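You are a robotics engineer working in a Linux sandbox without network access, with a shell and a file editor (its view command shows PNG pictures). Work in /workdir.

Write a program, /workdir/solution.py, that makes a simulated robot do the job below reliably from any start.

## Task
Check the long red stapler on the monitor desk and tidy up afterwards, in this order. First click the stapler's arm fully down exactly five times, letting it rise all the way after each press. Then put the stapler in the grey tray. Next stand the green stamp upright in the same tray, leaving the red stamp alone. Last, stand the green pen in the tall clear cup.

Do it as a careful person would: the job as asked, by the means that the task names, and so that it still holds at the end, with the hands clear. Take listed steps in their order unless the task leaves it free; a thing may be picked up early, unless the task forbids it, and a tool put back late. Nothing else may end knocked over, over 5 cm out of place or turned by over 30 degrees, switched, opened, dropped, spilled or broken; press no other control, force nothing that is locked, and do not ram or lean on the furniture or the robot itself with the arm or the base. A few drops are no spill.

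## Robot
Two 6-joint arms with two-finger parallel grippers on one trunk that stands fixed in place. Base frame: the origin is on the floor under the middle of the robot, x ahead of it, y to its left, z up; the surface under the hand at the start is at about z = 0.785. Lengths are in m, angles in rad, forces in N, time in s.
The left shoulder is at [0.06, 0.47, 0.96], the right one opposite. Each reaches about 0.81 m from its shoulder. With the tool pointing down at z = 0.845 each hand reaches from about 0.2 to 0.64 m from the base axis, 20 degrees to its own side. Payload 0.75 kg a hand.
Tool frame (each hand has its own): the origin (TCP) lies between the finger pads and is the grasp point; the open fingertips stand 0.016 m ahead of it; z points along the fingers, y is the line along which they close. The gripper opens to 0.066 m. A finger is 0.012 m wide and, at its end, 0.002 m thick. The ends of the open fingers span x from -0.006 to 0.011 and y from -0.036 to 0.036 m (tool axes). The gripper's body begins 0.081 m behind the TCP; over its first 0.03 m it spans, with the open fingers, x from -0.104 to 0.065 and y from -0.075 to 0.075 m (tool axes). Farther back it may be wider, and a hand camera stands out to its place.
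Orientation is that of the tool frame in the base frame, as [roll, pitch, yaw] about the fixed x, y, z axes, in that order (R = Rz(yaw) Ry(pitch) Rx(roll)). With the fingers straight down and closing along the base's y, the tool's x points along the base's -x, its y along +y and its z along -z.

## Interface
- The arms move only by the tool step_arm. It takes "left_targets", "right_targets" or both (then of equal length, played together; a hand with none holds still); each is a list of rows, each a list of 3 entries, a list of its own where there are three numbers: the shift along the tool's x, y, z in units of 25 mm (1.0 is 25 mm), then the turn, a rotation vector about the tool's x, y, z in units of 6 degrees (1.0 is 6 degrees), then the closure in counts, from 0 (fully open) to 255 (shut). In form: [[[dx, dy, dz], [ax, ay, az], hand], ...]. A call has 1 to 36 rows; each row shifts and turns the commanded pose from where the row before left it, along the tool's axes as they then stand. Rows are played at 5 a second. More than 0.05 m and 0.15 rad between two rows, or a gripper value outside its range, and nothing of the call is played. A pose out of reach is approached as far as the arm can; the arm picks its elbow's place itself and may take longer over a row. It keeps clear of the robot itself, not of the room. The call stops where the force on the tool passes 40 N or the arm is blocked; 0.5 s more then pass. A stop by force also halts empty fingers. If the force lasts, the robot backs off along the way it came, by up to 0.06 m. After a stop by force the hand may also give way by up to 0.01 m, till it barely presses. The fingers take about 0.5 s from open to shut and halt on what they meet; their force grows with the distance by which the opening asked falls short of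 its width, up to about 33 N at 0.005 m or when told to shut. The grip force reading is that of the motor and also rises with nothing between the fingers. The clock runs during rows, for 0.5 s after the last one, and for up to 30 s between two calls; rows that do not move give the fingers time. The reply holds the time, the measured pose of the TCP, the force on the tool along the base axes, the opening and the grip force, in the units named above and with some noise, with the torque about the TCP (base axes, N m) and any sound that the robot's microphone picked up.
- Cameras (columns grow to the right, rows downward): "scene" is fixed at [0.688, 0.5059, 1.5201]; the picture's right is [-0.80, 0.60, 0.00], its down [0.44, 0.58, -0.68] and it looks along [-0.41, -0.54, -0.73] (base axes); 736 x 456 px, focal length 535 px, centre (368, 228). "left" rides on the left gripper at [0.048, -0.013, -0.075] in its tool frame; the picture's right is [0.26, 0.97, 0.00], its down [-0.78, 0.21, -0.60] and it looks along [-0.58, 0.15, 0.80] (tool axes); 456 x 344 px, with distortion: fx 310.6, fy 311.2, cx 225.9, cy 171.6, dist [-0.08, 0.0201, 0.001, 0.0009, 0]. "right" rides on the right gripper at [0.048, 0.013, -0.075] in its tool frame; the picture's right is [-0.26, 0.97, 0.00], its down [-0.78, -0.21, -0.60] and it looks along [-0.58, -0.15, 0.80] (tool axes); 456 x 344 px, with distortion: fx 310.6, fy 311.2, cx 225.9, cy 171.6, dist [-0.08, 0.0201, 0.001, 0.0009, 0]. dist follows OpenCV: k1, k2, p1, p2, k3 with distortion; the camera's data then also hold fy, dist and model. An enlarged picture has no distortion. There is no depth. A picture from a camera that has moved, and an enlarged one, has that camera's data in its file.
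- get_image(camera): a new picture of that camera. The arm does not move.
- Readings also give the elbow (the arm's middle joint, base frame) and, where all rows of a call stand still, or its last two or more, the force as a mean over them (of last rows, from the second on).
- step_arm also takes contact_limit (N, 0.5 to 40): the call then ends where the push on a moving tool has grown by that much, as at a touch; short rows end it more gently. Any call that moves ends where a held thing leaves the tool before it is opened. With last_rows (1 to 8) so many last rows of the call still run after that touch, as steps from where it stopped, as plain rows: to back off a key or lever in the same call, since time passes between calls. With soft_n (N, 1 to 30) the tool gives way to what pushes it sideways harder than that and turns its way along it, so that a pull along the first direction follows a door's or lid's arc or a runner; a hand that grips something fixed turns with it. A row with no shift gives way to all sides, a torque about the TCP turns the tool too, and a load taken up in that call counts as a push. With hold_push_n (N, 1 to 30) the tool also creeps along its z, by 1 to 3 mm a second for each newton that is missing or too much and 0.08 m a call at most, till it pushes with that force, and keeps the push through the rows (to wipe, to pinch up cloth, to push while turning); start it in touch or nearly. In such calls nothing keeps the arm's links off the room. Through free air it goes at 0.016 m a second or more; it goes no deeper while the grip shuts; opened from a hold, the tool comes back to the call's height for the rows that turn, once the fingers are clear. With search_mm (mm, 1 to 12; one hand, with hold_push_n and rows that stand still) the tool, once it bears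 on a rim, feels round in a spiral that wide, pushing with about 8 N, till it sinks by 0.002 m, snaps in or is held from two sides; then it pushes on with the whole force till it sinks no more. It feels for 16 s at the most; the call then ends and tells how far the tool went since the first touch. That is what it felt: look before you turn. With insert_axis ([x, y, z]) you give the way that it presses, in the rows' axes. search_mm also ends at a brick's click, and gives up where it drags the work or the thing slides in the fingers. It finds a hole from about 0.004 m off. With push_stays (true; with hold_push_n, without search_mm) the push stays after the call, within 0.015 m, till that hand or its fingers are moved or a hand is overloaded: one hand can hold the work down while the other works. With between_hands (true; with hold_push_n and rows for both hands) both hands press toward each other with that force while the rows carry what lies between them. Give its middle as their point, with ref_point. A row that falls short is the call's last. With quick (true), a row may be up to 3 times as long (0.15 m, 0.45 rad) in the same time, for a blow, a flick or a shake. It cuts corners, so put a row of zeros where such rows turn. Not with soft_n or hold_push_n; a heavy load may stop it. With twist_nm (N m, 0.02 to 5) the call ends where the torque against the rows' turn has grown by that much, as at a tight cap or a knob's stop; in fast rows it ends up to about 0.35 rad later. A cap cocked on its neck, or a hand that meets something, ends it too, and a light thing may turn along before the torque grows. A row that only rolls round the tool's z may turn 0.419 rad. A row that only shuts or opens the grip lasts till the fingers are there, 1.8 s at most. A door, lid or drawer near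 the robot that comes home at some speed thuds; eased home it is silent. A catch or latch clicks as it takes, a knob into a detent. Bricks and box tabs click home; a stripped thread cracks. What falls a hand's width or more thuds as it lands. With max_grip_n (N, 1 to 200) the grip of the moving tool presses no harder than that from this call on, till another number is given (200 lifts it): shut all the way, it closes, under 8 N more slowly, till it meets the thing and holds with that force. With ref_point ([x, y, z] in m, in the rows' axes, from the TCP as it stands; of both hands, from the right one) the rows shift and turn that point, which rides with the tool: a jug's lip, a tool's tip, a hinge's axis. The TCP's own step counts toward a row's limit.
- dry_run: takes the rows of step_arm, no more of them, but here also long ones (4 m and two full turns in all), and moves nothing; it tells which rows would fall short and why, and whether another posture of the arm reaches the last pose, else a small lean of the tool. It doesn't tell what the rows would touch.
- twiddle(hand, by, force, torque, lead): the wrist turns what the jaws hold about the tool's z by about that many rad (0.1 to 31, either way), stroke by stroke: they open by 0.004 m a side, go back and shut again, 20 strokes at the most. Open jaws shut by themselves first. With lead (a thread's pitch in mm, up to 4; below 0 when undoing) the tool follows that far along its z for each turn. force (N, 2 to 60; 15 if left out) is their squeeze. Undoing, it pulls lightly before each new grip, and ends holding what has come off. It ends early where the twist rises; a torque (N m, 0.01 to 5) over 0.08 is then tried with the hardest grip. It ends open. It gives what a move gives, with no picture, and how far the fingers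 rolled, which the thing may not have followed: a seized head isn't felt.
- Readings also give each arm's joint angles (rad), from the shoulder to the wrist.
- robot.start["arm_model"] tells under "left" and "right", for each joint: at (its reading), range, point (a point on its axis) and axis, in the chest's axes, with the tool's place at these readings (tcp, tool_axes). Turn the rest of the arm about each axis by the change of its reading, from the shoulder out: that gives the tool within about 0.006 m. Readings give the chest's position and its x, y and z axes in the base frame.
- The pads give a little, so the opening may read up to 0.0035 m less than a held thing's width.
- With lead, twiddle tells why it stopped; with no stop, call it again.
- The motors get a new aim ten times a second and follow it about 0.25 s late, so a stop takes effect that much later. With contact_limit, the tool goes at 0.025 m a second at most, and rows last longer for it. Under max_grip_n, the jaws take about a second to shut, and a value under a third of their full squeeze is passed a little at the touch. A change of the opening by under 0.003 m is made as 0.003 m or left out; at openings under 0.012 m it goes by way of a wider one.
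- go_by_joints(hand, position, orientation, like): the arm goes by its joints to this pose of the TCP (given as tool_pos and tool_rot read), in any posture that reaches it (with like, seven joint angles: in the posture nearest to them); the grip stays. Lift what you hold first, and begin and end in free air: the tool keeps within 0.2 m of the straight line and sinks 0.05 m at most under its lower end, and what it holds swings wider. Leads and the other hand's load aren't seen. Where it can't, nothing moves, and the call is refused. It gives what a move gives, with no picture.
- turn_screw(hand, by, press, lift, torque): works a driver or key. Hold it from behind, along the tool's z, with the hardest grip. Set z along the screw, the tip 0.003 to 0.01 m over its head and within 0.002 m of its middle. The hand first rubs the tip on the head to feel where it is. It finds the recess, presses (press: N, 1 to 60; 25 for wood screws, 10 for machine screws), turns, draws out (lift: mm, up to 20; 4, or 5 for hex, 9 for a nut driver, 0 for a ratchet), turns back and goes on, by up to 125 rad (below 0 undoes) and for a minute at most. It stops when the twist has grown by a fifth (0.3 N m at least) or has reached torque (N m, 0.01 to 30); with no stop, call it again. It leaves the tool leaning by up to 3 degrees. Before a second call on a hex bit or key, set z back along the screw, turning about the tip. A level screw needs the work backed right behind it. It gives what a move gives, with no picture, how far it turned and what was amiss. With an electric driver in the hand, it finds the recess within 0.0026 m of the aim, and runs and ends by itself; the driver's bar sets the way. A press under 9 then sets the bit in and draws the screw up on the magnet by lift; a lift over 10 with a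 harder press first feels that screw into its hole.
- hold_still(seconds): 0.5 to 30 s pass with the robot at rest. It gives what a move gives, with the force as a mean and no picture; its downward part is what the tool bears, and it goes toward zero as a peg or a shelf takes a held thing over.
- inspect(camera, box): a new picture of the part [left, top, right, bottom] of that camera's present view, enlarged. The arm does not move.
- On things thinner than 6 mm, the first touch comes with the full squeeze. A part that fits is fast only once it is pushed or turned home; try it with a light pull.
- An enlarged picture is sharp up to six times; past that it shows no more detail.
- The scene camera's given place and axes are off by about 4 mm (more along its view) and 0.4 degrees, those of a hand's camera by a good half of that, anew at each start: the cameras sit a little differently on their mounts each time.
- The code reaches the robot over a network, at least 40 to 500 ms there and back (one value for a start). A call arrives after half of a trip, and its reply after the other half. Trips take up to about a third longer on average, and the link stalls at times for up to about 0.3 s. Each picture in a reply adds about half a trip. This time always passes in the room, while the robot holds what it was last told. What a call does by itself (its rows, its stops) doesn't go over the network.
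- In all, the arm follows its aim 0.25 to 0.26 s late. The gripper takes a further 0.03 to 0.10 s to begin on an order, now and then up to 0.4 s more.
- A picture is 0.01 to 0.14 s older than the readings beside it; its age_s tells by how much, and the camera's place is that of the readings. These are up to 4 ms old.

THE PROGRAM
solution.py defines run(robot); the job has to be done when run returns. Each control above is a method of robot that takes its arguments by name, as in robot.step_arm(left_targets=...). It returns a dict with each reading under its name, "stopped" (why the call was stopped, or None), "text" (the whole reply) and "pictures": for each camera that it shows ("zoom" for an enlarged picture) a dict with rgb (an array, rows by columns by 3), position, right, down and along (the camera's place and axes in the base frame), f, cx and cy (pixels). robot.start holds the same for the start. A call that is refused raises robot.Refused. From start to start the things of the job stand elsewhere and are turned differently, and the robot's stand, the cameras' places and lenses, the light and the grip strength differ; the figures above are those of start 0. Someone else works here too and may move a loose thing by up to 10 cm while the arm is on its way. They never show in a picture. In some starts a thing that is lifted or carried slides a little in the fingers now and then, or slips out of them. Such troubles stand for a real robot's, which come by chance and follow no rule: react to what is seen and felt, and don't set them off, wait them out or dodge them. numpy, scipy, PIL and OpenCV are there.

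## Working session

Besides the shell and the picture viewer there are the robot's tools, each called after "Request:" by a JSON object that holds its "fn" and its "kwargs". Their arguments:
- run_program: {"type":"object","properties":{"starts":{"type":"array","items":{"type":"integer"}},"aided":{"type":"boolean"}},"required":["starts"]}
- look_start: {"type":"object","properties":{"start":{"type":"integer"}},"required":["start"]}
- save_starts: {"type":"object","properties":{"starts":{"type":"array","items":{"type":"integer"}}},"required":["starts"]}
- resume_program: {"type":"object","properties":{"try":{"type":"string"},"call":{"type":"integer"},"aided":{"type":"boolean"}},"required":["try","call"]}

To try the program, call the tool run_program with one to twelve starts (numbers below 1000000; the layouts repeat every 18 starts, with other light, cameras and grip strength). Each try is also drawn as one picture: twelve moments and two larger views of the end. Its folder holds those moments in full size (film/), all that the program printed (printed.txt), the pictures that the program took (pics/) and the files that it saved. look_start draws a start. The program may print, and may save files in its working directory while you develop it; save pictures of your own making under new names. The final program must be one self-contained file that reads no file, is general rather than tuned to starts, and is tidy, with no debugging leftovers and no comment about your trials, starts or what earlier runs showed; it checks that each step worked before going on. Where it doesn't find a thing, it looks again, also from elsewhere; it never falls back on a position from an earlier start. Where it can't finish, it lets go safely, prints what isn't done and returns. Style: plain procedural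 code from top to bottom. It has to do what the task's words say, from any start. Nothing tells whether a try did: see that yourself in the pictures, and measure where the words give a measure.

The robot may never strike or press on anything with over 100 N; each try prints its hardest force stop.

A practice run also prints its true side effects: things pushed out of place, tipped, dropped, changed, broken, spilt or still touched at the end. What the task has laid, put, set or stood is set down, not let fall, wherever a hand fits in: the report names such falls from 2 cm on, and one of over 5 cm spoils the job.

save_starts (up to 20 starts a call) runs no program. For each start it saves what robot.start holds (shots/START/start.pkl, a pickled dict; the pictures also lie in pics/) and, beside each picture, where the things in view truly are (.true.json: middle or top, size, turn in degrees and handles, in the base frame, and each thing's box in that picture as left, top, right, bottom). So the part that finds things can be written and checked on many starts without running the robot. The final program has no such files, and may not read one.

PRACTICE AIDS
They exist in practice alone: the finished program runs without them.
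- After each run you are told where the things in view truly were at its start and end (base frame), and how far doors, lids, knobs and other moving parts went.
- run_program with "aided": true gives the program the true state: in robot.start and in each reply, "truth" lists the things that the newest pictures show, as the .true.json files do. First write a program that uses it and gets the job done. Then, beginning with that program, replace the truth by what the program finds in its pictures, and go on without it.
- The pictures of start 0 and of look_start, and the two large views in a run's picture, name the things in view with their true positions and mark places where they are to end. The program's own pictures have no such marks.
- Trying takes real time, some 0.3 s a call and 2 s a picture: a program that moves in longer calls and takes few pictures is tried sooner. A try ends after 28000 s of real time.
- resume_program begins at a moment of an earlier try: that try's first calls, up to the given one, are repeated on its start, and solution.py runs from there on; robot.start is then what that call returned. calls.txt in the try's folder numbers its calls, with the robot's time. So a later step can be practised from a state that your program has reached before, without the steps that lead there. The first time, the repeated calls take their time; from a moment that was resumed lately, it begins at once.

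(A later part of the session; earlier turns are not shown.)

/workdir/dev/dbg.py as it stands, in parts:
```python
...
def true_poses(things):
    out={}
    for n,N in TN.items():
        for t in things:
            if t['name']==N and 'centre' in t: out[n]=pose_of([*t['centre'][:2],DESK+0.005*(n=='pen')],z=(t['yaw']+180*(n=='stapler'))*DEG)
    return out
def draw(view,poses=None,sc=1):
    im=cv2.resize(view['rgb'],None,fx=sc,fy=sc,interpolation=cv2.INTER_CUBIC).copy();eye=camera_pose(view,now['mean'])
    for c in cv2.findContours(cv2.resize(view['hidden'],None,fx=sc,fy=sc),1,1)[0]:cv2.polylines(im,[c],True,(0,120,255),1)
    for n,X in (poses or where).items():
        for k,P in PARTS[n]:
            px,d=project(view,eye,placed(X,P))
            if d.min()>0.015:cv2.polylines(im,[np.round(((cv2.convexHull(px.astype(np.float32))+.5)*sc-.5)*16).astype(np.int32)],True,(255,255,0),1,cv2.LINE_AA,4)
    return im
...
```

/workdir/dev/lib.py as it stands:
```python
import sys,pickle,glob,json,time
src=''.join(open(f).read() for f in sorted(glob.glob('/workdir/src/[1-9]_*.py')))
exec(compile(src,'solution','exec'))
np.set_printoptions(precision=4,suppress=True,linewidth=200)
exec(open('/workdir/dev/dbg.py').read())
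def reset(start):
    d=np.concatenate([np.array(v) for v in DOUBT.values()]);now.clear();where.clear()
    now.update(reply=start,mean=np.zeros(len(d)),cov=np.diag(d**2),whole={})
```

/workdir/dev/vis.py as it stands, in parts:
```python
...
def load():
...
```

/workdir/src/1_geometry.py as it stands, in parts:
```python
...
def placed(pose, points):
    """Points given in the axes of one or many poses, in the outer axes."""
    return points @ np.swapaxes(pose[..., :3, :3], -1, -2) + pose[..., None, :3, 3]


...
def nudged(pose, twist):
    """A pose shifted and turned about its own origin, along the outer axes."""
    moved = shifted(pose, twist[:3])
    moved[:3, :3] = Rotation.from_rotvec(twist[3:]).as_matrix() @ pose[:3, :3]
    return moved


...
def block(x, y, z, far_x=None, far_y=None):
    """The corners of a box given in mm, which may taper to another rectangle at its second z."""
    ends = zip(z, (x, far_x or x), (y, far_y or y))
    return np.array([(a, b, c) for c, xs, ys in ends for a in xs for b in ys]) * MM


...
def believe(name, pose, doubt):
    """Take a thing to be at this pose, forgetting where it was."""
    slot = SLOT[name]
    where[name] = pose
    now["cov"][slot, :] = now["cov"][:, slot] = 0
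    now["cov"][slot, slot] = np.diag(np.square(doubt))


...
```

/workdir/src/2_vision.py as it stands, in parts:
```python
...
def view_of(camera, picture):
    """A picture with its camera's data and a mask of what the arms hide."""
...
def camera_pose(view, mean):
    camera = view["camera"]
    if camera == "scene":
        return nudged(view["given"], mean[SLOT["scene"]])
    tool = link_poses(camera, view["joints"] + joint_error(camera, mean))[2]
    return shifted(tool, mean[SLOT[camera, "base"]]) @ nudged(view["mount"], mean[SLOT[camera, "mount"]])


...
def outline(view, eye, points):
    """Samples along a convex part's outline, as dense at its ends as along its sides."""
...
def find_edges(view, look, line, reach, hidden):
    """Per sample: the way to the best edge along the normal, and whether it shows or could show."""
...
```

View /workdir/start0/pics/000_scene.png

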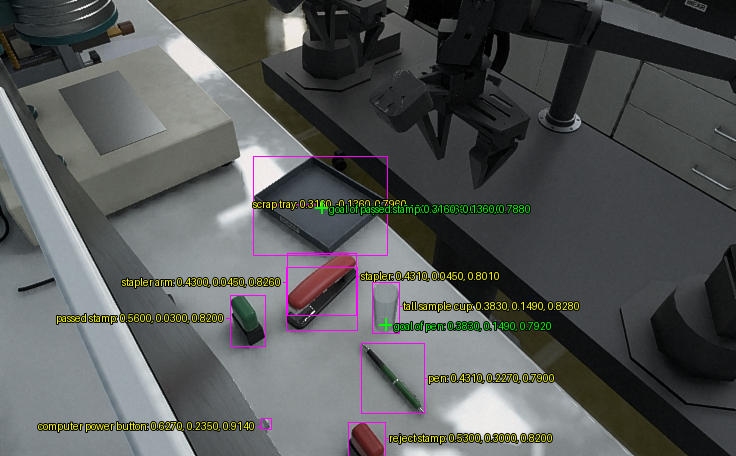

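```bash
cd /workdir && cat dev/vis.py | head -80; cat dev/fitshape.py; cat dev/t5.py | head -60
```

```text
import sys;sys.path.insert(0,'dev')
from base import *
from scipy.spatial import ConvexHull
T=0.785
k=np.arange(120)+.5;zz=1-k/60;BALL=np.c_[np.sqrt(1-zz*zz)*np.cos(2.39996*k),np.sqrt(1-zz*zz)*np.sin(2.39996*k),zz]
def solid(S,mx=False):
    S=np.array(S,float)*1e-3;S=np.r_[S,S*[1,-1,1,1]]
    if mx:S=np.r_[S,S*[-1,1,1,1]]
    P=(S[:,None,:3]+S[:,None,3:]*BALL).reshape(-1,3);return P[ConvexHull(P).vertices]
def ring(r,z):
    a=np.linspace(0,2*np.pi,32,endpoint=False);return np.c_[r*np.cos(a),r*np.sin(a),z+0*a]*1e-3
SPEC={'stapler':[('red',[[-62,10,31,7],[-20,10,42.2,7.6],[15.5,9.6,47.7,8.2],[46,9.5,48.8,8.4],[61.5,6.6,49,9.2],[65,4.3,46,6.2]],0),('dark',[[71,10,4,4],[65,15,4,4]],1)],
 'stamp':[('green',[[16,4,63,7],[16,5,39,7]],1),('dark',[[25,12,2,2],[25,12,26,2]],1)],
 'pen':[('green',[[-60,0,5,4.7],[15,0,5,4.7]],0),('dark',[[25,0,5,5],[50,0,5,5]],0)],
 'tray':[('dark',[[99.5,79.5,0.5,.5],[99.5,79.5,21.5,.5]],1)]}
def build(spec):
    M={n:[(k,solid(S,mx)) for k,S,mx in ps] for n,ps in spec.items()}
    M['redstamp']=[('red',M['stamp'][0][1]),M['stamp'][1]]
    M['cup']=[('glass',np.r_[ring(16,0),ring(19.5,85)])]
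    return M
NAMES={'stapler':'stapler','stamp':'passed stamp','redstamp':'reject stamp','pen':'pen','tray':'scrap tray','cup':'tall sample cup'}
def features(rgb):
    a=rgb.astype(np.float32);g=a.mean(2);w=a[(g>np.percentile(g,60))&(a.max(2)<245)&(np.ptp(a,axis=2)<0.3*g)];a=a/np.median(w,0).astype(np.float32)
    a=cv2.GaussianBlur(a,(0,0),0.7)
    return {'red':np.maximum(a[...,0]-np.maximum(a[...,1],a[...,2]),0)/0.5,'green':np.maximum(a[...,1]-np.maximum(a[...,0],a[...,2]),0)/0.2,'dark':-np.sqrt(np.minimum(a.mean(2),1.2))/0.45,'glass':-a.mean(2)/0.3}
def mat(x,y,a):
    M=np.eye(4);M[:3,:3]=Rot.from_euler('z',a).as_matrix();M[:3,3]=x,y,T;return M
def camM(c):
    M=np.eye(4);M[:3,:3]=Rot.from_matrix(np.c_[c['right'],c['down'],c['along']]).as_matrix();M[:3,3]=c['position'];return M
def pr(c,C,P):
    Q=(P-C[:3,3])@C[:3,:3];return Q[:,:2]/Q[:,2:]*c['f']+[c['cx'],c['cy']],Q
def outline(c,C,P,gap=3):
    uv,Q=pr(c,C,P)
    if Q[:,2].min()<0.02:return None
    i=cv2.convexHull(uv.astype(np.float32),returnPoints=False)[:,0];i=np.r_[i,i[0]]
    d=np.diff(uv[i],axis=0);L=np.hypot(*d.T);s=np.r_[0,np.cumsum(L)];t=np.arange(gap/2,s[-1],gap);j=np.searchsorted(s,t)-1
    a=((t-s[j])/L[j])[:,None];za,zb=Q[i[j],2:],Q[i[j+1],2:];b=a*za/(a*za+(1-a)*zb)
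    return P[i[j]]*(1-b)+P[i[j+1]]*b,uv[i[j]]*(1-a)+uv[i[j+1]]*a,np.c_[d[j,1],-d[j,0]]/L[j,None],uv[i],j,i
def twist(x,c):
    M=np.eye(4);M[:3,:3]=Rot.from_rotvec(x[3:]).as_matrix();M[:3,3]=c+x[:3]-M[:3,:3]@c;return M
def samples(c,C,F,M,poses,block,reach):
    H,W=block.shape;parts=[]
    for n,X in poses.items():
        for pi,(k,P) in enumerate(M[n]):
            o=outline(c,C,P@X[:3,:3].T+X[:3,3])
            if o is not None and len(o[0])>3:parts.append((np.linalg.norm(X[:3,3]-C[:3,3])+pi*1e-4,n,pi,k,o))
    cover=block.copy();out=[]
    for _,n,pi,k,(P,uv,nr,poly,j,i) in sorted(parts,key=lambda p:p[0]):
        off=np.arange(-reach-2,reach+2.01,0.5);g=(uv[:,None]+nr[:,None]*off[:,None]).astype(np.float32)
        ok=cv2.remap(cover,g[...,0],g[...,1],0,borderValue=1)[:,np.abs(off)<=3].max(1)==0
        hid=cv2.remap(block,g[...,0],g[...,1],0,borderValue=1)>0
        p=cv2.remap(F[k],g[...,0],g[...,1],1,borderMode=1);d=(p[:,:-6]-p[:,6:])*~(hid[:,:-6]|hid[:,6:]);o2=off[3:-3]
        b=np.argmax(np.minimum(d,0.6)*(1-0.5*(o2/(reach+1))**2)+0.05*d,1);r=np.arange(len(b))
        w=np.maximum(d-0.5*d[r,b][:,None],0)*(np.abs(o2-o2[b][:,None])<=2);e=(w*o2).sum(1)/(w.sum(1)+1e-9)
        st=d[r,b];ok&=st>0.12
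        if k!='glass':cv2.fillConvexPoly(cover,np.round(poly).astype(np.int32),1)
        if ok.any() and k!='glass':out.append((n,pi,P[ok],uv[ok],nr[ok],e[ok],np.minimum(st[ok]/0.4,1)))
    return out
def grad(c,C,P,nr):
    Q=(P-C[:3,3])@C[:3,:3];return (c['f']/Q[:,2:]*np.c_[nr,-(nr*Q[:,:2]).sum(1)/Q[:,2]])@C[:3,:3].T
def fitcam(c,F,M,poses,block,centre,sig=[.01]*3+[.06]*3,x=None,reaches=(30,20,12,8,5,4,3,3)):
    C0=camM(c);x=np.zeros(6) if x is None else x.copy();Pi=np.diag(1/np.square(sig))
    for reach in reaches:
        C=twist(x,centre)@C0;S=samples(c,C,F,M,poses,block,reach)
        if not S:return x,None,None,S
        P,uv,nr,e,w0=[np.concatenate([s[i] for s in S]) for i in range(2,7)]
        g=grad(c,C,P,nr);Jm=-np.c_[g,np.cross(P-centre,g)];dx=np.zeros(6)
        for it in range(6):
            r=e-Jm@dx;w=w0/(1+(r/(reach/4))**2)/max(1,reach/4)**2/3
            Hs=Jm.T@(Jm*w[:,None])+Pi;dx=np.linalg.solve(Hs,Jm.T@(w*e)-Pi@x)
        x+=dx
    return x,np.linalg.inv(Hs),e-Jm@dx,S
def draw(c,C,M,poses,scale=1):
    im=cv2.resize(c['rgb'],None,fx=scale,fy=scale,interpolation=cv2.INTER_CUBIC).copy()
    for n,X in poses.items():
        for k,P in M[n]:
            o=outline(c,C,P@X[:3,:3].T+X[:3,3])
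            if o is not None:cv2.polylines(im,[np.round(((o[3]+.5)*scale-.5)*16).astype(np.int32)],True,(255,255,0),1,cv2.LINE_AA,4)
    return im
def load():
import sys;sys.path.insert(0,'dev')
from base import *
from scipy.optimize import least_squares
T=0.785
def load():
    return {s:pickle.load(open(f'runs/005_start{s}/data.pkl','rb')) for s in [0,1,5,8,11,14]}
def feat(rgb):
    a=rgb.astype(np.float32);g=a.mean(2);w=a[(g>np.percentile(g,60))&(a.max(2)<245)&(np.ptp(a,axis=2)<0.3*g)];w=np.median(w,0);a=a/w
    return a[...,0]-np.maximum(a[...,1],a[...,2]),a[...,1]-np.maximum(a[...,0],a[...,2]),a.mean(2)
def contour(F,uv,frac=0.35):
    F=cv2.GaussianBlur(F,(0,0),0.8);u,v=uv
    n,l,st,c=cv2.connectedComponentsWithStats((F>0.05).astype(np.uint8))
    k=1+np.argmax(st[1:,4]/(1+np.hypot(*(c[1:]-uv).T)/30)**2)
    thr=frac*np.median(F[l==k]);m=((F>thr)&(cv2.dilate((l==k).astype(np.uint8),np.ones((5,5)))>0)).astype(np.uint8)
    return max(cv2.findContours(m,0,1)[0],key=len)[::4,0].astype(float)
A=np.linspace(0,2*np.pi,180,endpoint=False);N=np.c_[np.cos(A),np.sin(A)]
def sd(c,S,pose,pts,sh):
    x,y,a=pose;R=Rot.from_euler('z',a).as_matrix();P=S[:,:3]@R.T+[x,y,T]
    uv=proj(c,P)+sh;r=S[:,3]*c['f']/((P-c['position'])@c['along'])
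    return (pts@N.T-(uv@N.T+r[:,None]).max(0)).max(1)+0.4
def truth(out,st,n):
    for t in st['truth']+sum([o[3] for o in out],[]):
        if t['name']==n and 'centre' in t:return t
if __name__=='__main__':
  D=load()
  for name,k,S0,mirx in [('stapler',0,[[-62,8,27,6],[-62,8,36,7],[-20,9,45,8],[15,9,48,8],[45,8,49,7],[66,7,48,6],[66,7,45,5],[20,10,40,6]],0),('passed stamp',1,[[16,4,63,7],[17,5,41,6]],1)]:
    obs=[]
    for s,(st,out) in D.items():
        t=truth(out,st,name);ps=np.r_[t['centre'][:2],np.radians(t['yaw']+180)]
        for o in out:
            if o[0]==name and s!=1:
                c=o[1];uv=proj(c,np.r_[ps[:2],T+0.045])[0];obs.append((c,ps,contour(feat(c['rgb'])[k],uv)))
    import glob,json
    c=json.load(open('runs/002_start2/pics/00%d_zoom.json'%(k+1)));c={a:np.array(b) for a,b in c.items()};c['rgb']=cv2.imread('runs/002_start2/pics/00%d_zoom.png'%(k+1))[:,:,::-1]
    ps=np.r_[[0.405,-0.024,np.radians(4)] if k==0 else [0.56,-0.02,np.pi/2]];obs.append((c,ps,contour(feat(c['rgb'])[k],proj(c,np.r_[ps[:2],T+0.045])[0])))
    S0=np.array(S0,float);n=S0.size
    def sph(x):
        S=x[:n].reshape(-1,4)*1e-3;S=np.r_[S,S*[1,-1,1,1]]
        return np.r_[S,S*[-1,1,1,1]] if mirx else S
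    def res(x):
        S=sph(x);r=[]
        for i,(c,ps,pts) in enumerate(obs):
            e=x[n+4*i:n+4*i+4];sc=c['f']/np.linalg.norm(np.r_[ps[:2],T]-c['position'])/1e3
            r+=[sd(c,S*(1+e[3]*1e-3),ps+[0,0,np.radians(e[2])],pts,e[:2]*sc)/sc,e*[.05,.05,1,.3]]
        return np.concatenate(r+[(x[:n]-S0.ravel())*0.05])
    x0=np.r_[S0.ravel(),np.zeros(4*len(obs))]
    for i,(c,ps,pts) in enumerate(obs):
        sc=c['f']/np.linalg.norm(np.r_[ps[:2],T]-c['position'])/1e3
        x0[n+4*i:n+4*i+2]=least_squares(lambda e:sd(c,sph(x0),ps,pts,e*sc),[0,0]).x
    f=least_squares(res,x0,loss='soft_l1',f_scale=0.3,max_nfev=60)
    print(name,np.round(f.x[:n].reshape(-1,4),1).tolist(),'\n',np.round(f.x[n:].reshape(-1,4),1),'rms mm',np.sqrt(np.mean(f.fun**2)))
from vis import *
import json,itertools
X=pickle.load(open('dev/X.pkl','rb'));D=load()
def box(x,y,z):return np.array(list(itertools.product(x,y,z)))*1e-3
def hand(w):
    f=np.r_[box([-4,8],[w/2,w/2+3],[16]),box([-14,19],[w/2,w/2+24],[-45]),box([-14,19],[w/2,w/2+24],[-81])]
    return [f,f*[1,-1,1],box([-24,30],[-75,75],[-81,-111]),box([-104,-55],[-23,23],[-81,-128]),box([38,65],[-25,25],[-73,-100]),box([-30,30],[-30,30],[-111,-220])]
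def wire(im,c,C,parts,sc=1):
    for P in parts:
        uv,Q=pr(c,C,P)
        if Q[:,2].min()>0.005: cv2.polylines(im,[cv2.convexHull((uv*sc).astype(np.int32))],True,(255,255,0),1)
def Tm(r,h):
    M=np.eye(4);M[:3,3],M[:3,:3]=pose(r,h);return M
ims=[]
for s in [1,11]:
    st,out,poses=D[s];c=st['pictures']['scene'];C=twist(X[s,'scene'],c['position'])@camM(c);im=cv2.resize((255*(c['rgb']/255.)**.55).astype(np.uint8),None,fx=3,fy=3,interpolation=cv2.INTER_CUBIC)
    for h in['left','right']:
        A=Tm(st,h);wire(im,c,C,[P@A[:3,:3].T+A[:3,3] for P in hand(66)],3)
    u,v=(pr(c,C,Tm(st,'right')[None,:3,3]+[0,0,.06])[0][0]*3).astype(int);ims.append(im[max(0,v-230):max(0,v-230)+480,u-300:u+300])
top=np.hstack(ims);ims=[]
for s in [5,8]:
    st,out,poses=D[s];c=out[0][1];C=twist(X[s,'scene'],c['position'])@camM(c);im=c['rgb'].copy();S=np.r_[poses['stamp'][:2,3],T]
    mon=np.r_[box([67,100],[120,890],[122]),box([128,160],[120,890],[559])]
    wire(im,c,C,[S+P for P in [mon,box([-190,180],[-390,-700],[0,105]),box([-310,500],[-900,900],[0])]]);ims.append(cv2.resize(im,(600,372)))
cv2.imwrite('dev/s.png',np.vstack([top,np.hstack(ims)])[:,:,::-1])
```

```bash
cd /workdir && tail -20 dev/vis.py; cat > dev/t8.py <<'E'
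from lib import *
X=pickle.load(open('dev/X.pkl','rb'))
ims=[]
for s in [0,1,5,8,11,14]:
    st,out=pickle.load(open(f'runs/005_start{s}/data.pkl','rb'))
    c=out[5][1];ims.append((255*(c['rgb']/255.)**.6).astype(np.uint8))
cv2.imwrite('dev/s.png',cv2.resize(np.vstack([np.hstack(ims[:2]),np.hstack(ims[2:4]),np.hstack(ims[4:])]),None,fx=.8,fy=.8,interpolation=cv2.INTER_AREA)[:,:,::-1])
print(list(X.keys())[:40])
E
python3 dev/t8.py
```

```text
        x+=dx
    return x,np.linalg.inv(Hs),e-Jm@dx,S
def draw(c,C,M,poses,scale=1):
    im=cv2.resize(c['rgb'],None,fx=scale,fy=scale,interpolation=cv2.INTER_CUBIC).copy()
    for n,X in poses.items():
        for k,P in M[n]:
            o=outline(c,C,P@X[:3,:3].T+X[:3,3])
            if o is not None:cv2.polylines(im,[np.round(((o[3]+.5)*scale-.5)*16).astype(np.int32)],True,(255,255,0),1,cv2.LINE_AA,4)
    return im
def load():
    D={}
    for s in [0,1,5,8,11,14]:
        st,out=pickle.load(open(f'runs/005_start{s}/data.pkl','rb'));poses={}
        for n,N in NAMES.items():
            for t in st['truth']+sum([o[3] for o in out],[]):
                if t['name']==N and 'centre' in t:poses[n]=mat(*t['centre'][:2],np.radians(t['yaw']+180*(n=='stapler')));break
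        D[s]=st,out,poses
    return D
def fingers(out,h):
    g=np.array([o[1]['rgb'].mean(2) for o in out if o[0]==h and o[1]['f']<400]);return cv2.dilate((np.percentile(g,85,axis=0)<70).astype(np.uint8),np.ones((7,7)))
[(0, 'stapler'), (0, 'stamp'), (0, 'redstamp'), (0, 'pen'), (0, 'tray'), (0, 'cup'), (0, 'scene'), (0, 6), (0, 7), (0, 8), (0, 9), (0, 10), (0, 11), (0, 12), (0, 13), (0, 14), (0, 15), (0, 16), (0, 17), (0, 18), (0, 19), (0, 20), (0, 21), (0, 22), (0, 23), (0, 24), (0, 26), (0, 27), (0, 28), (0, 29), (0, 30), (0, 31), (0, 32), (0, 33), (1, 'stapler'), (1, 'stamp'), (1, 'redstamp'), (1, 'pen'), (1, 'tray'), (1, 'cup')]
```

View /workdir/dev/s.png

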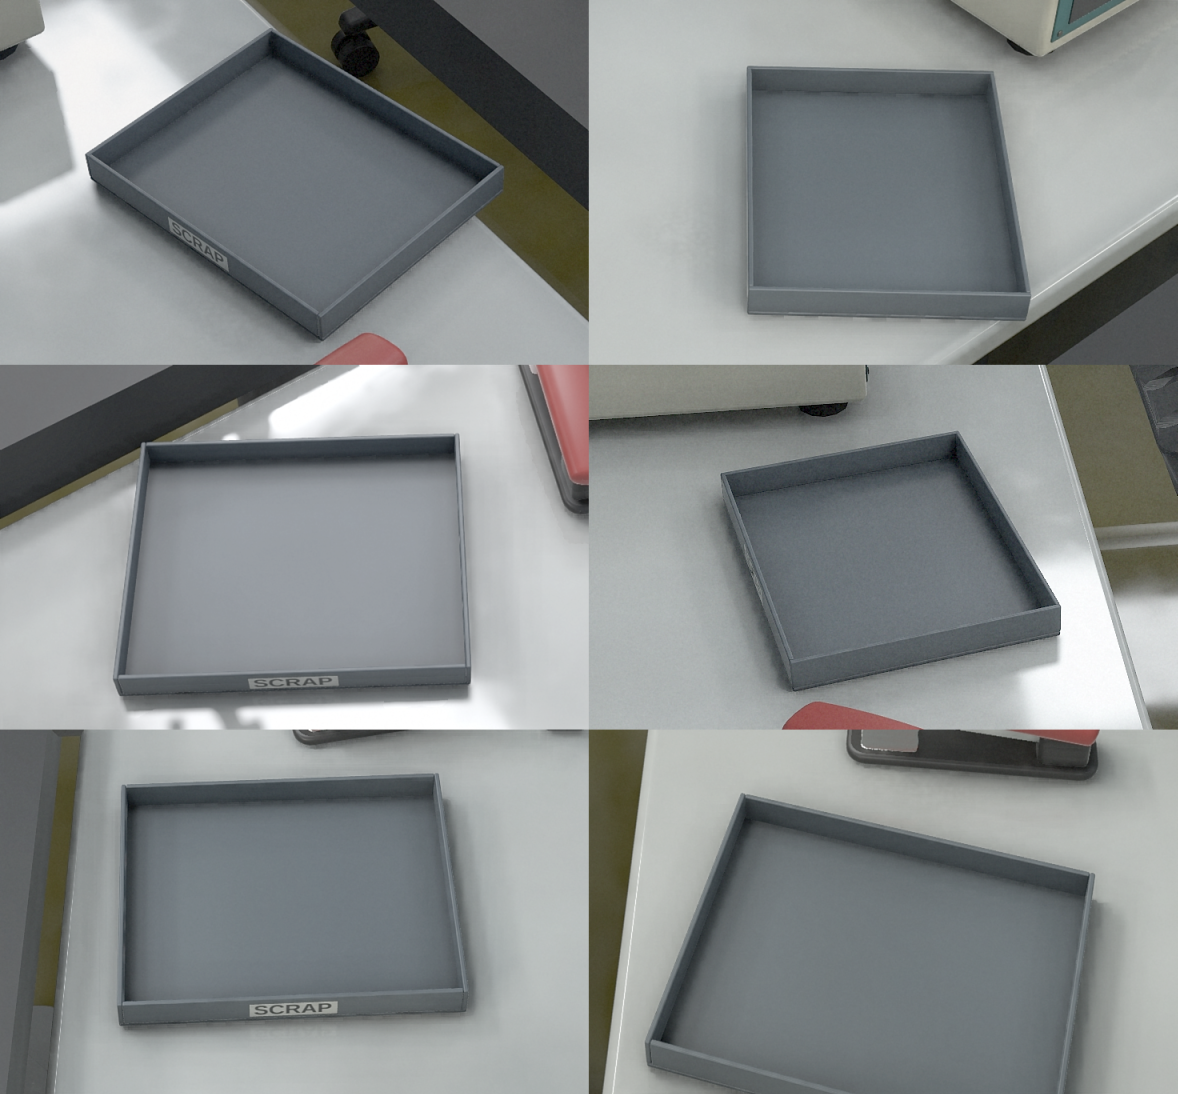

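```bash
cd /workdir && cat > dev/t9.py <<'E'
import json,pickle
for s in range(18):
    th=sum([json.load(open(f'shots/{s}/pics/000_{c}.true.json'))['things'] for c in('scene','left','right')],[])
    d={}
    for t in th:
        if 'size' in t and 'centre' in t:d.setdefault(t['name'],t['size'])
    st=pickle.load(open(f'shots/{s}/start.pkl','rb'))
    print(s,{k[:8]:[int(round(x*1000)) for x in v] for k,v in d.items()},[round(x,2) for x in st['pictures']['scene']['position']])
E
python3 dev/t9.py
```

```text
0 {'stapler': [150, 38, 32], 'passed s': [54, 28, 70], 'pen': [142, 12, 10], 'tall sam': [40, 38, 85], 'scrap tr': [200, 160, 22], 'reject s': [54, 28, 70]} [np.float64(0.69), np.float64(0.51), np.float64(1.52)]
1 {'stapler': [150, 38, 32], 'passed s': [54, 28, 70], 'pen': [142, 12, 10], 'tall sam': [40, 38, 85], 'scrap tr': [200, 160, 22], 'reject s': [54, 28, 70], 'tied cab': [158, 58, 33]} [np.float64(-0.16), np.float64(0.41), np.float64(1.52)]
2 {'stapler': [150, 38, 32], 'passed s': [54, 28, 70], 'pen': [142, 12, 10], 'tall sam': [40, 38, 85], 'scrap tr': [200, 160, 22], 'reject s': [54, 28, 70]} [np.float64(0.88), np.float64(-0.5), np.float64(1.54)]
3 {'stapler': [150, 38, 32], 'passed s': [54, 28, 70], 'pen': [142, 12, 10], 'tall sam': [40, 38, 85], 'scrap tr': [200, 160, 22], 'power ad': [100, 52, 32], 'reject s': [54, 28, 70], 'tied cab': [158, 58, 33]} [np.float64(0.86), np.float64(-0.5), np.float64(1.43)]
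4 {'stapler': [150, 38, 32], 'passed s': [54, 28, 70], 'pen': [142, 12, 10], 'tall sam': [40, 38, 85], 'scrap tr': [200, 160, 22], 'reject s': [54, 28, 70]} [np.float64(0.62), np.float64(0.39), np.float64(1.66)]
5 {'stapler': [150, 38, 32], 'passed s': [54, 28, 70], 'pen': [142, 12, 10], 'tall sam': [40, 38, 85], 'scrap tr': [200, 160, 22], 'reject s': [54, 28, 70], 'tied cab': [158, 58, 33], 'power ad': [100, 52, 32]} [np.float64(0.75), np.float64(-0.37), np.float64(1.57)]
6 {'stapler': [150, 38, 32], 'passed s': [54, 28, 70], 'pen': [142, 12, 10], 'tall sam': [40, 38, 85], 'scrap tr': [200, 160, 22], 'reject s': [54, 28, 70], 'power ad': [100, 52, 32]} [np.float64(0.91), np.float64(-0.29), np.float64(1.53)]
7 {'stapler': [150, 38, 32], 'passed s': [54, 28, 70], 'pen': [142, 12, 10], 'tall sam': [40, 38, 85], 'scrap tr': [200, 160, 22], 'reject s': [54, 28, 70], 'tied cab': [158, 58, 33]} [np.float64(0.9), np.float64(-0.04), np.float64(1.62)]
8 {'stapler': [150, 38, 32], 'passed s': [54, 28, 70], 'pen': [142, 12, 10], 'tall sam': [40, 38, 85], 'scrap tr': [200, 160, 22], 'reject s': [54, 28, 70], 'power ad': [100, 52, 32]} [np.float64(0.42), np.float64(0.63), np.float64(1.42)]
9 {'stapler': [150, 38, 32], 'passed s': [54, 28, 70], 'pen': [142, 12, 10], 'tall sam': [40, 38, 85], 'scrap tr': [200, 160, 22], 'reject s': [54, 28, 70]} [np.float64(0.68), np.float64(0.27), np.float64(1.68)]
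10 {'stapler': [150, 38, 32], 'passed s': [54, 28, 70], 'pen': [142, 12, 10], 'tall sam': [40, 38, 85], 'scrap tr': [200, 160, 22], 'reject s': [54, 28, 70], 'power ad': [100, 52, 32], 'tied cab': [158, 58, 33]} [np.float64(0.73), np.float64(0.33), np.float64(1.59)]
11 {'stapler': [150, 38, 32], 'passed s': [54, 28, 70], 'pen': [142, 12, 10], 'tall sam': [40, 38, 85], 'reject s': [54, 28, 70], 'scrap tr': [200, 160, 22], 'tied cab': [158, 58, 33]} [np.float64(0.32), np.float64(-0.87), np.float64(1.75)]
12 {'stapler': [150, 38, 32], 'passed s': [54, 28, 70], 'pen': [142, 12, 10], 'tall sam': [40, 38, 85], 'scrap tr': [200, 160, 22], 'reject s': [54, 28, 70], 'power ad': [100, 52, 32], 'tied cab': [158, 58, 33]} [np.float64(0.51), np.float64(0.42), np.float64(1.59)]
13 {'stapler': [150, 38, 32], 'passed s': [54, 28, 70], 'pen': [142, 12, 10], 'tall sam': [40, 38, 85], 'scrap tr': [200, 160, 22], 'reject s': [54, 28, 70], 'power ad': [100, 52, 32]} [np.float64(0.56), np.float64(0.57), np.float64(1.52)]
14 {'stapler': [150, 38, 32], 'passed s': [54, 28, 70], 'pen': [142, 12, 10], 'tall sam': [40, 38, 85], 'scrap tr': [200, 160, 22], 'reject s': [54, 28, 70]} [np.float64(0.39), np.float64(-0.67), np.float64(1.49)]
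15 {'stapler': [150, 38, 32], 'passed s': [54, 28, 70], 'pen': [142, 12, 10], 'tall sam': [40, 38, 85], 'scrap tr': [200, 160, 22], 'reject s': [54, 28, 70], 'power ad': [100, 52, 32]} [np.float64(0.71), np.float64(0.47), np.float64(1.51)]
16 {'stapler': [150, 38, 32], 'passed s': [54, 28, 70], 'pen': [142, 12, 10], 'tall sam': [40, 38, 85], 'scrap tr': [200, 160, 22]} [np.float64(0.78), np.float64(-0.31), np.float64(1.69)]
17 {'stapler': [150, 38, 32], 'passed s': [54, 28, 70], 'pen': [142, 12, 10], 'tall sam': [40, 38, 85], 'reject s': [54, 28, 70], 'scrap tr': [200, 160, 22]} [np.float64(0.87), np.float64(-0.23), np.float64(1.6)]
```

```bash
cd /workdir && cat > dev/t8.py <<'E'
from lib import *
from scipy.optimize import least_squares
ims=[]
for s in [0,1,5,8,11,14]:
    st,out=pickle.load(open(f'runs/005_start{s}/data.pkl','rb'));reset(st)
    tp=true_poses(st['truth']+sum([o[3] for o in out],[]))
    PARTS['tray']=[('dark',block((-100,100),(-80,80),(0,22)))]
    now['reply']=out[0][2] if 'left_tool_pos' in out[0][2] else st
    print(out[5][0],list(out[5][1].keys())[:3])
    v=view_of('scene',out[5][1]);v['hidden'][:]=0
    believe('tray',tp['tray'],RESTING)
    ch,inf,g=fit([v],['tray']);print(s,g,ch[SLOT['tray']]*1e3)
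    where['tray']=nudged(where['tray'],ch[SLOT['tray']]);now['mean']+=ch
    im=draw(v);eye=camera_pose(v,now['mean'])
    line=outline(v,eye,placed(where['tray'],PARTS['tray'][0][1]));miss,shows,vis=find_edges(v,'dark',line,10,v['hidden'])
    print(np.round(miss/line['scale']*1e3,1)*shows)
    ims.append((255*(im/255.)**.6).astype(np.uint8))
cv2.imwrite('dev/s.png',cv2.resize(np.vstack([np.hstack(ims[:2]),np.hstack(ims[2:4]),np.hstack(ims[4:])]),None,fx=.8,fy=.8,interpolation=cv2.INTER_AREA)[:,:,::-1])
E
python3 dev/t8.py
```

```text
scrap tray ['position', 'right', 'down']
0 {'tray': {'seen': np.float64(0.828125), 'met': np.float64(0.9056603773584906), 'score': np.float64(0.671875)}} [-1.5629 -5.2294  0.0037 -0.0743 -0.0554 -6.9934]
[ 0.  -0.  -0.  -0.  -0.  -0.   0.1  0.2  0.2  0.1  0.2  0.2  0.2  0.2  0.2 -0.5 -1.1 -1.1  2.5 -1.2 -1.2  2.8  3.2 -4.5  2.8  2.9 -0.   2.5 -1.   3.   4.3 -1.8 -0.8  0.2  0.2  0.2  0.2  0.3  0.3
  0.3  0.5  0.6  0.8 -1.   0.8 -1.   0.9 -1.  -0.1 -0.1 -0.1 -0.  -0.  -0.1 -0.1 -0.  -0.  -0.1 -0.  -0.1 -0.  -0.1 -0.  -0. ]
scrap tray ['position', 'right', 'down']
1 {'tray': {'seen': np.float64(1.0), 'met': np.float64(0.9375), 'score': np.float64(0.875)}} [ 4.3195 -0.0716 -0.0074  0.119   0.0955  5.6033]
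[-0.2 -0.2 -0.  -0.2 -0.   0.  -0.1 -0.  -0.1 -0.1 -0.1 -0.1 -0.1 -0.1 -0.3 -0.2  0.  -0.1  0.2 -0.2 -0.4 -0.4 -3.6 -0.4 -0.5 -0.6 -3.4 -3.5 -3.5 -0.3 -3.4 -3.3 -3.   0.1 -0.1 -0.1 -0.  -0.2 -0.1
 -0.  -0.1 -0.1 -0.1 -0.2 -0.1 -0.2 -0.2 -0.2 -0.2 -0.2 -0.1 -0.4 -2.6 -0.3 -0.3 -0.3 -0.3 -0.3 -0.3 -0.2 -0.2 -0.2 -0.2 -2.7]
scrap tray ['position', 'right', 'down']
5 {'tray': {'seen': np.float64(0.734375), 'met': np.float64(0.8085106382978723), 'score': np.float64(0.453125)}} [10.6076 -4.4217 -0.0098  0.0545 -0.0243  1.3378]
[-2.4 -0.2 -0.1  0.1  0.3  0.1  0.1 -0.2 -0.2 -0.   0.  -0.2 -0.2 -0.1 -0.2  0.3 -0.   0.   0.   0.2  0.1  0.5  0.4 -3.4  1.1 -0.5 -0.5 -0.5 -0.5 -0.5 -0.5 -0.5 -0.5 -0.5 -0.4 -0.6  0.   0.   4.9
  4.9  4.9  4.9  4.9  4.9  4.9  4.9  0.   0.   0.   0.   0.   0.   0.  -3.4 -3.  -2.9 -2.9 -2.9 -3.  -3.  -3.1 -0.4 -0.4 -1. ]
scrap tray ['position', 'right', 'down']
8 {'tray': {'seen': np.float64(0.9375), 'met': np.float64(0.8833333333333333), 'score': np.float64(0.71875)}} [ 2.116   0.771  -0.0007  0.1297 -0.0972  6.0692]
[ 1.   1.2  0.3  0.1  0.1  0.2  0.1  0.1 -0.  -0.1 -0.1 -0.1 -0.  -0.2 -0.2 -0.2 -0.1 -0.3 -0.3 -0.3 -0.3  0.  -0.   4.6  0.   0.  -4.4 -4.6 -4.4  2.2  1.9  3.5 -4.5 -2.   0.4  0.3  0.3  0.   0.2
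  0.2 -1.2  0.2  0.3 -1.2 -1.3 -1.1  0.2 -0.1 -0.2 -0.  -0.1 -0.6  0.1  0.  -0.1 -0.2 -0.3 -0.3 -0.4 -0.6 -0.7  0.9  0.9  0.4]
scrap tray ['position', 'right', 'down']
11 {'tray': {'seen': np.float64(0.984375), 'met': np.float64(0.8253968253968254), 'score': np.float64(0.640625)}} [-6.2231 12.5387 -0.0042 -0.0834  0.0038 13.9382]
[ 0.   0.  -0.1  0.3 -0.1 -0.2  0.2 -0.1 -0.1 -0.1 -0.2 -4.6 -0.1 -3.7 -0.1 -0.3 -0.2 -0.2 -0.4 -0.  -0.3 -0.2 -0.2  2.5 -0.2 -2.5 -2.6 -2.5 -2.6 -2.7 -2.7 -2.4 -2.7 -2.5 -3.6  1.  -0.3 -0.3 -0.3
 -0.2 -0.4 -0.3  1.7 -0.4 -0.2 -0.4 -0.4 -0.4  1.7 -0.4 -0.5  1.5  1.7 -0.3 -0.3 -0.4 -0.4 -0.5 -0.4 -0.4 -0.5 -0.5 -0.5 -0.5]
scrap tray ['position', 'right', 'down']
14 {'tray': {'seen': np.float64(0.609375), 'met': np.float64(0.8974358974358975), 'score': np.float64(0.484375)}} [-0.8825 -3.5518 -0.0076 -0.0833  0.0214  7.1486]
[-0.9 -3.9 -3.9 -3.9 -3.9 -0.  -3.8 -0.  -0.   0.   0.   0.   0.   0.   0.   0.   0.   0.   0.   0.   0.   0.   0.   0.   0.   0.   0.   0.  -0.  -0.  -1.8 -1.8 -1.8 -1.7 -0.5  1.3 -0.4 -0.4 -0.3
 -0.2 -0.2 -0.2 -0.1 -0.1 -0.  -0.  -0.  -0.3 -0.3 -0.2 -0.2 -0.3 -0.2 -0.2 -0.2 -0.2 -0.2 -0.2 -0.1 -0.1 -0.1 -0.1 -0.1 -0. ]
```

View /workdir/dev/s.png

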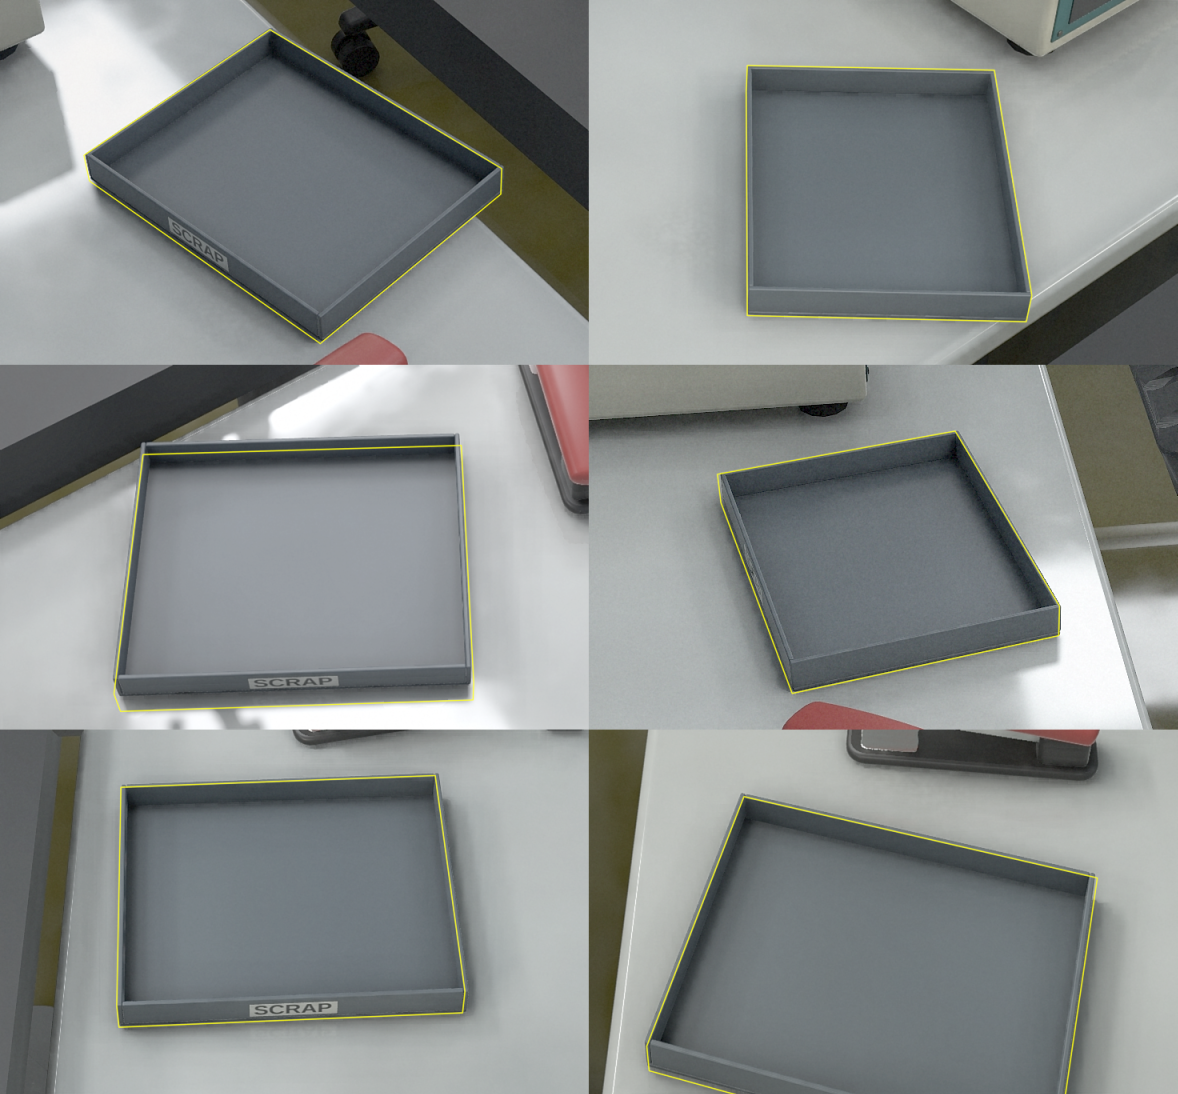

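```bash
cd /workdir && cat > dev/t10.py <<'E'
from lib import *
def bal(rgb):
    image = rgb.astype(np.float32) + 1
    grey = image.mean(2)
    pale = (np.ptp(image, axis=2) < 0.35 * grey) & (image.max(2) < 245)
    white = np.median(image[pale & (grey >= np.percentile(grey[pale], 65))], axis=0)
    return cv2.GaussianBlur(image / white, (0, 0), 1.0)
ims=[]
for s in [0,1,5,8,11,14]:
    st,out=pickle.load(open(f'runs/005_start{s}/data.pkl','rb'))
    row=[]
    for c in (out[5][1],st['pictures']['scene'],out[22][1]):
        a=bal(c['rgb']);m=(a[...,2]-a[...,0])/(a.mean(2)+0.1)
        row.append(cv2.resize(np.clip(128+m*500,0,255).astype(np.uint8),(400,250),interpolation=cv2.INTER_AREA))
    ims.append(np.hstack(row))
cv2.imwrite('dev/s.png',np.vstack(ims))
E
python3 dev/t10.py
```

```text
(no output)
```

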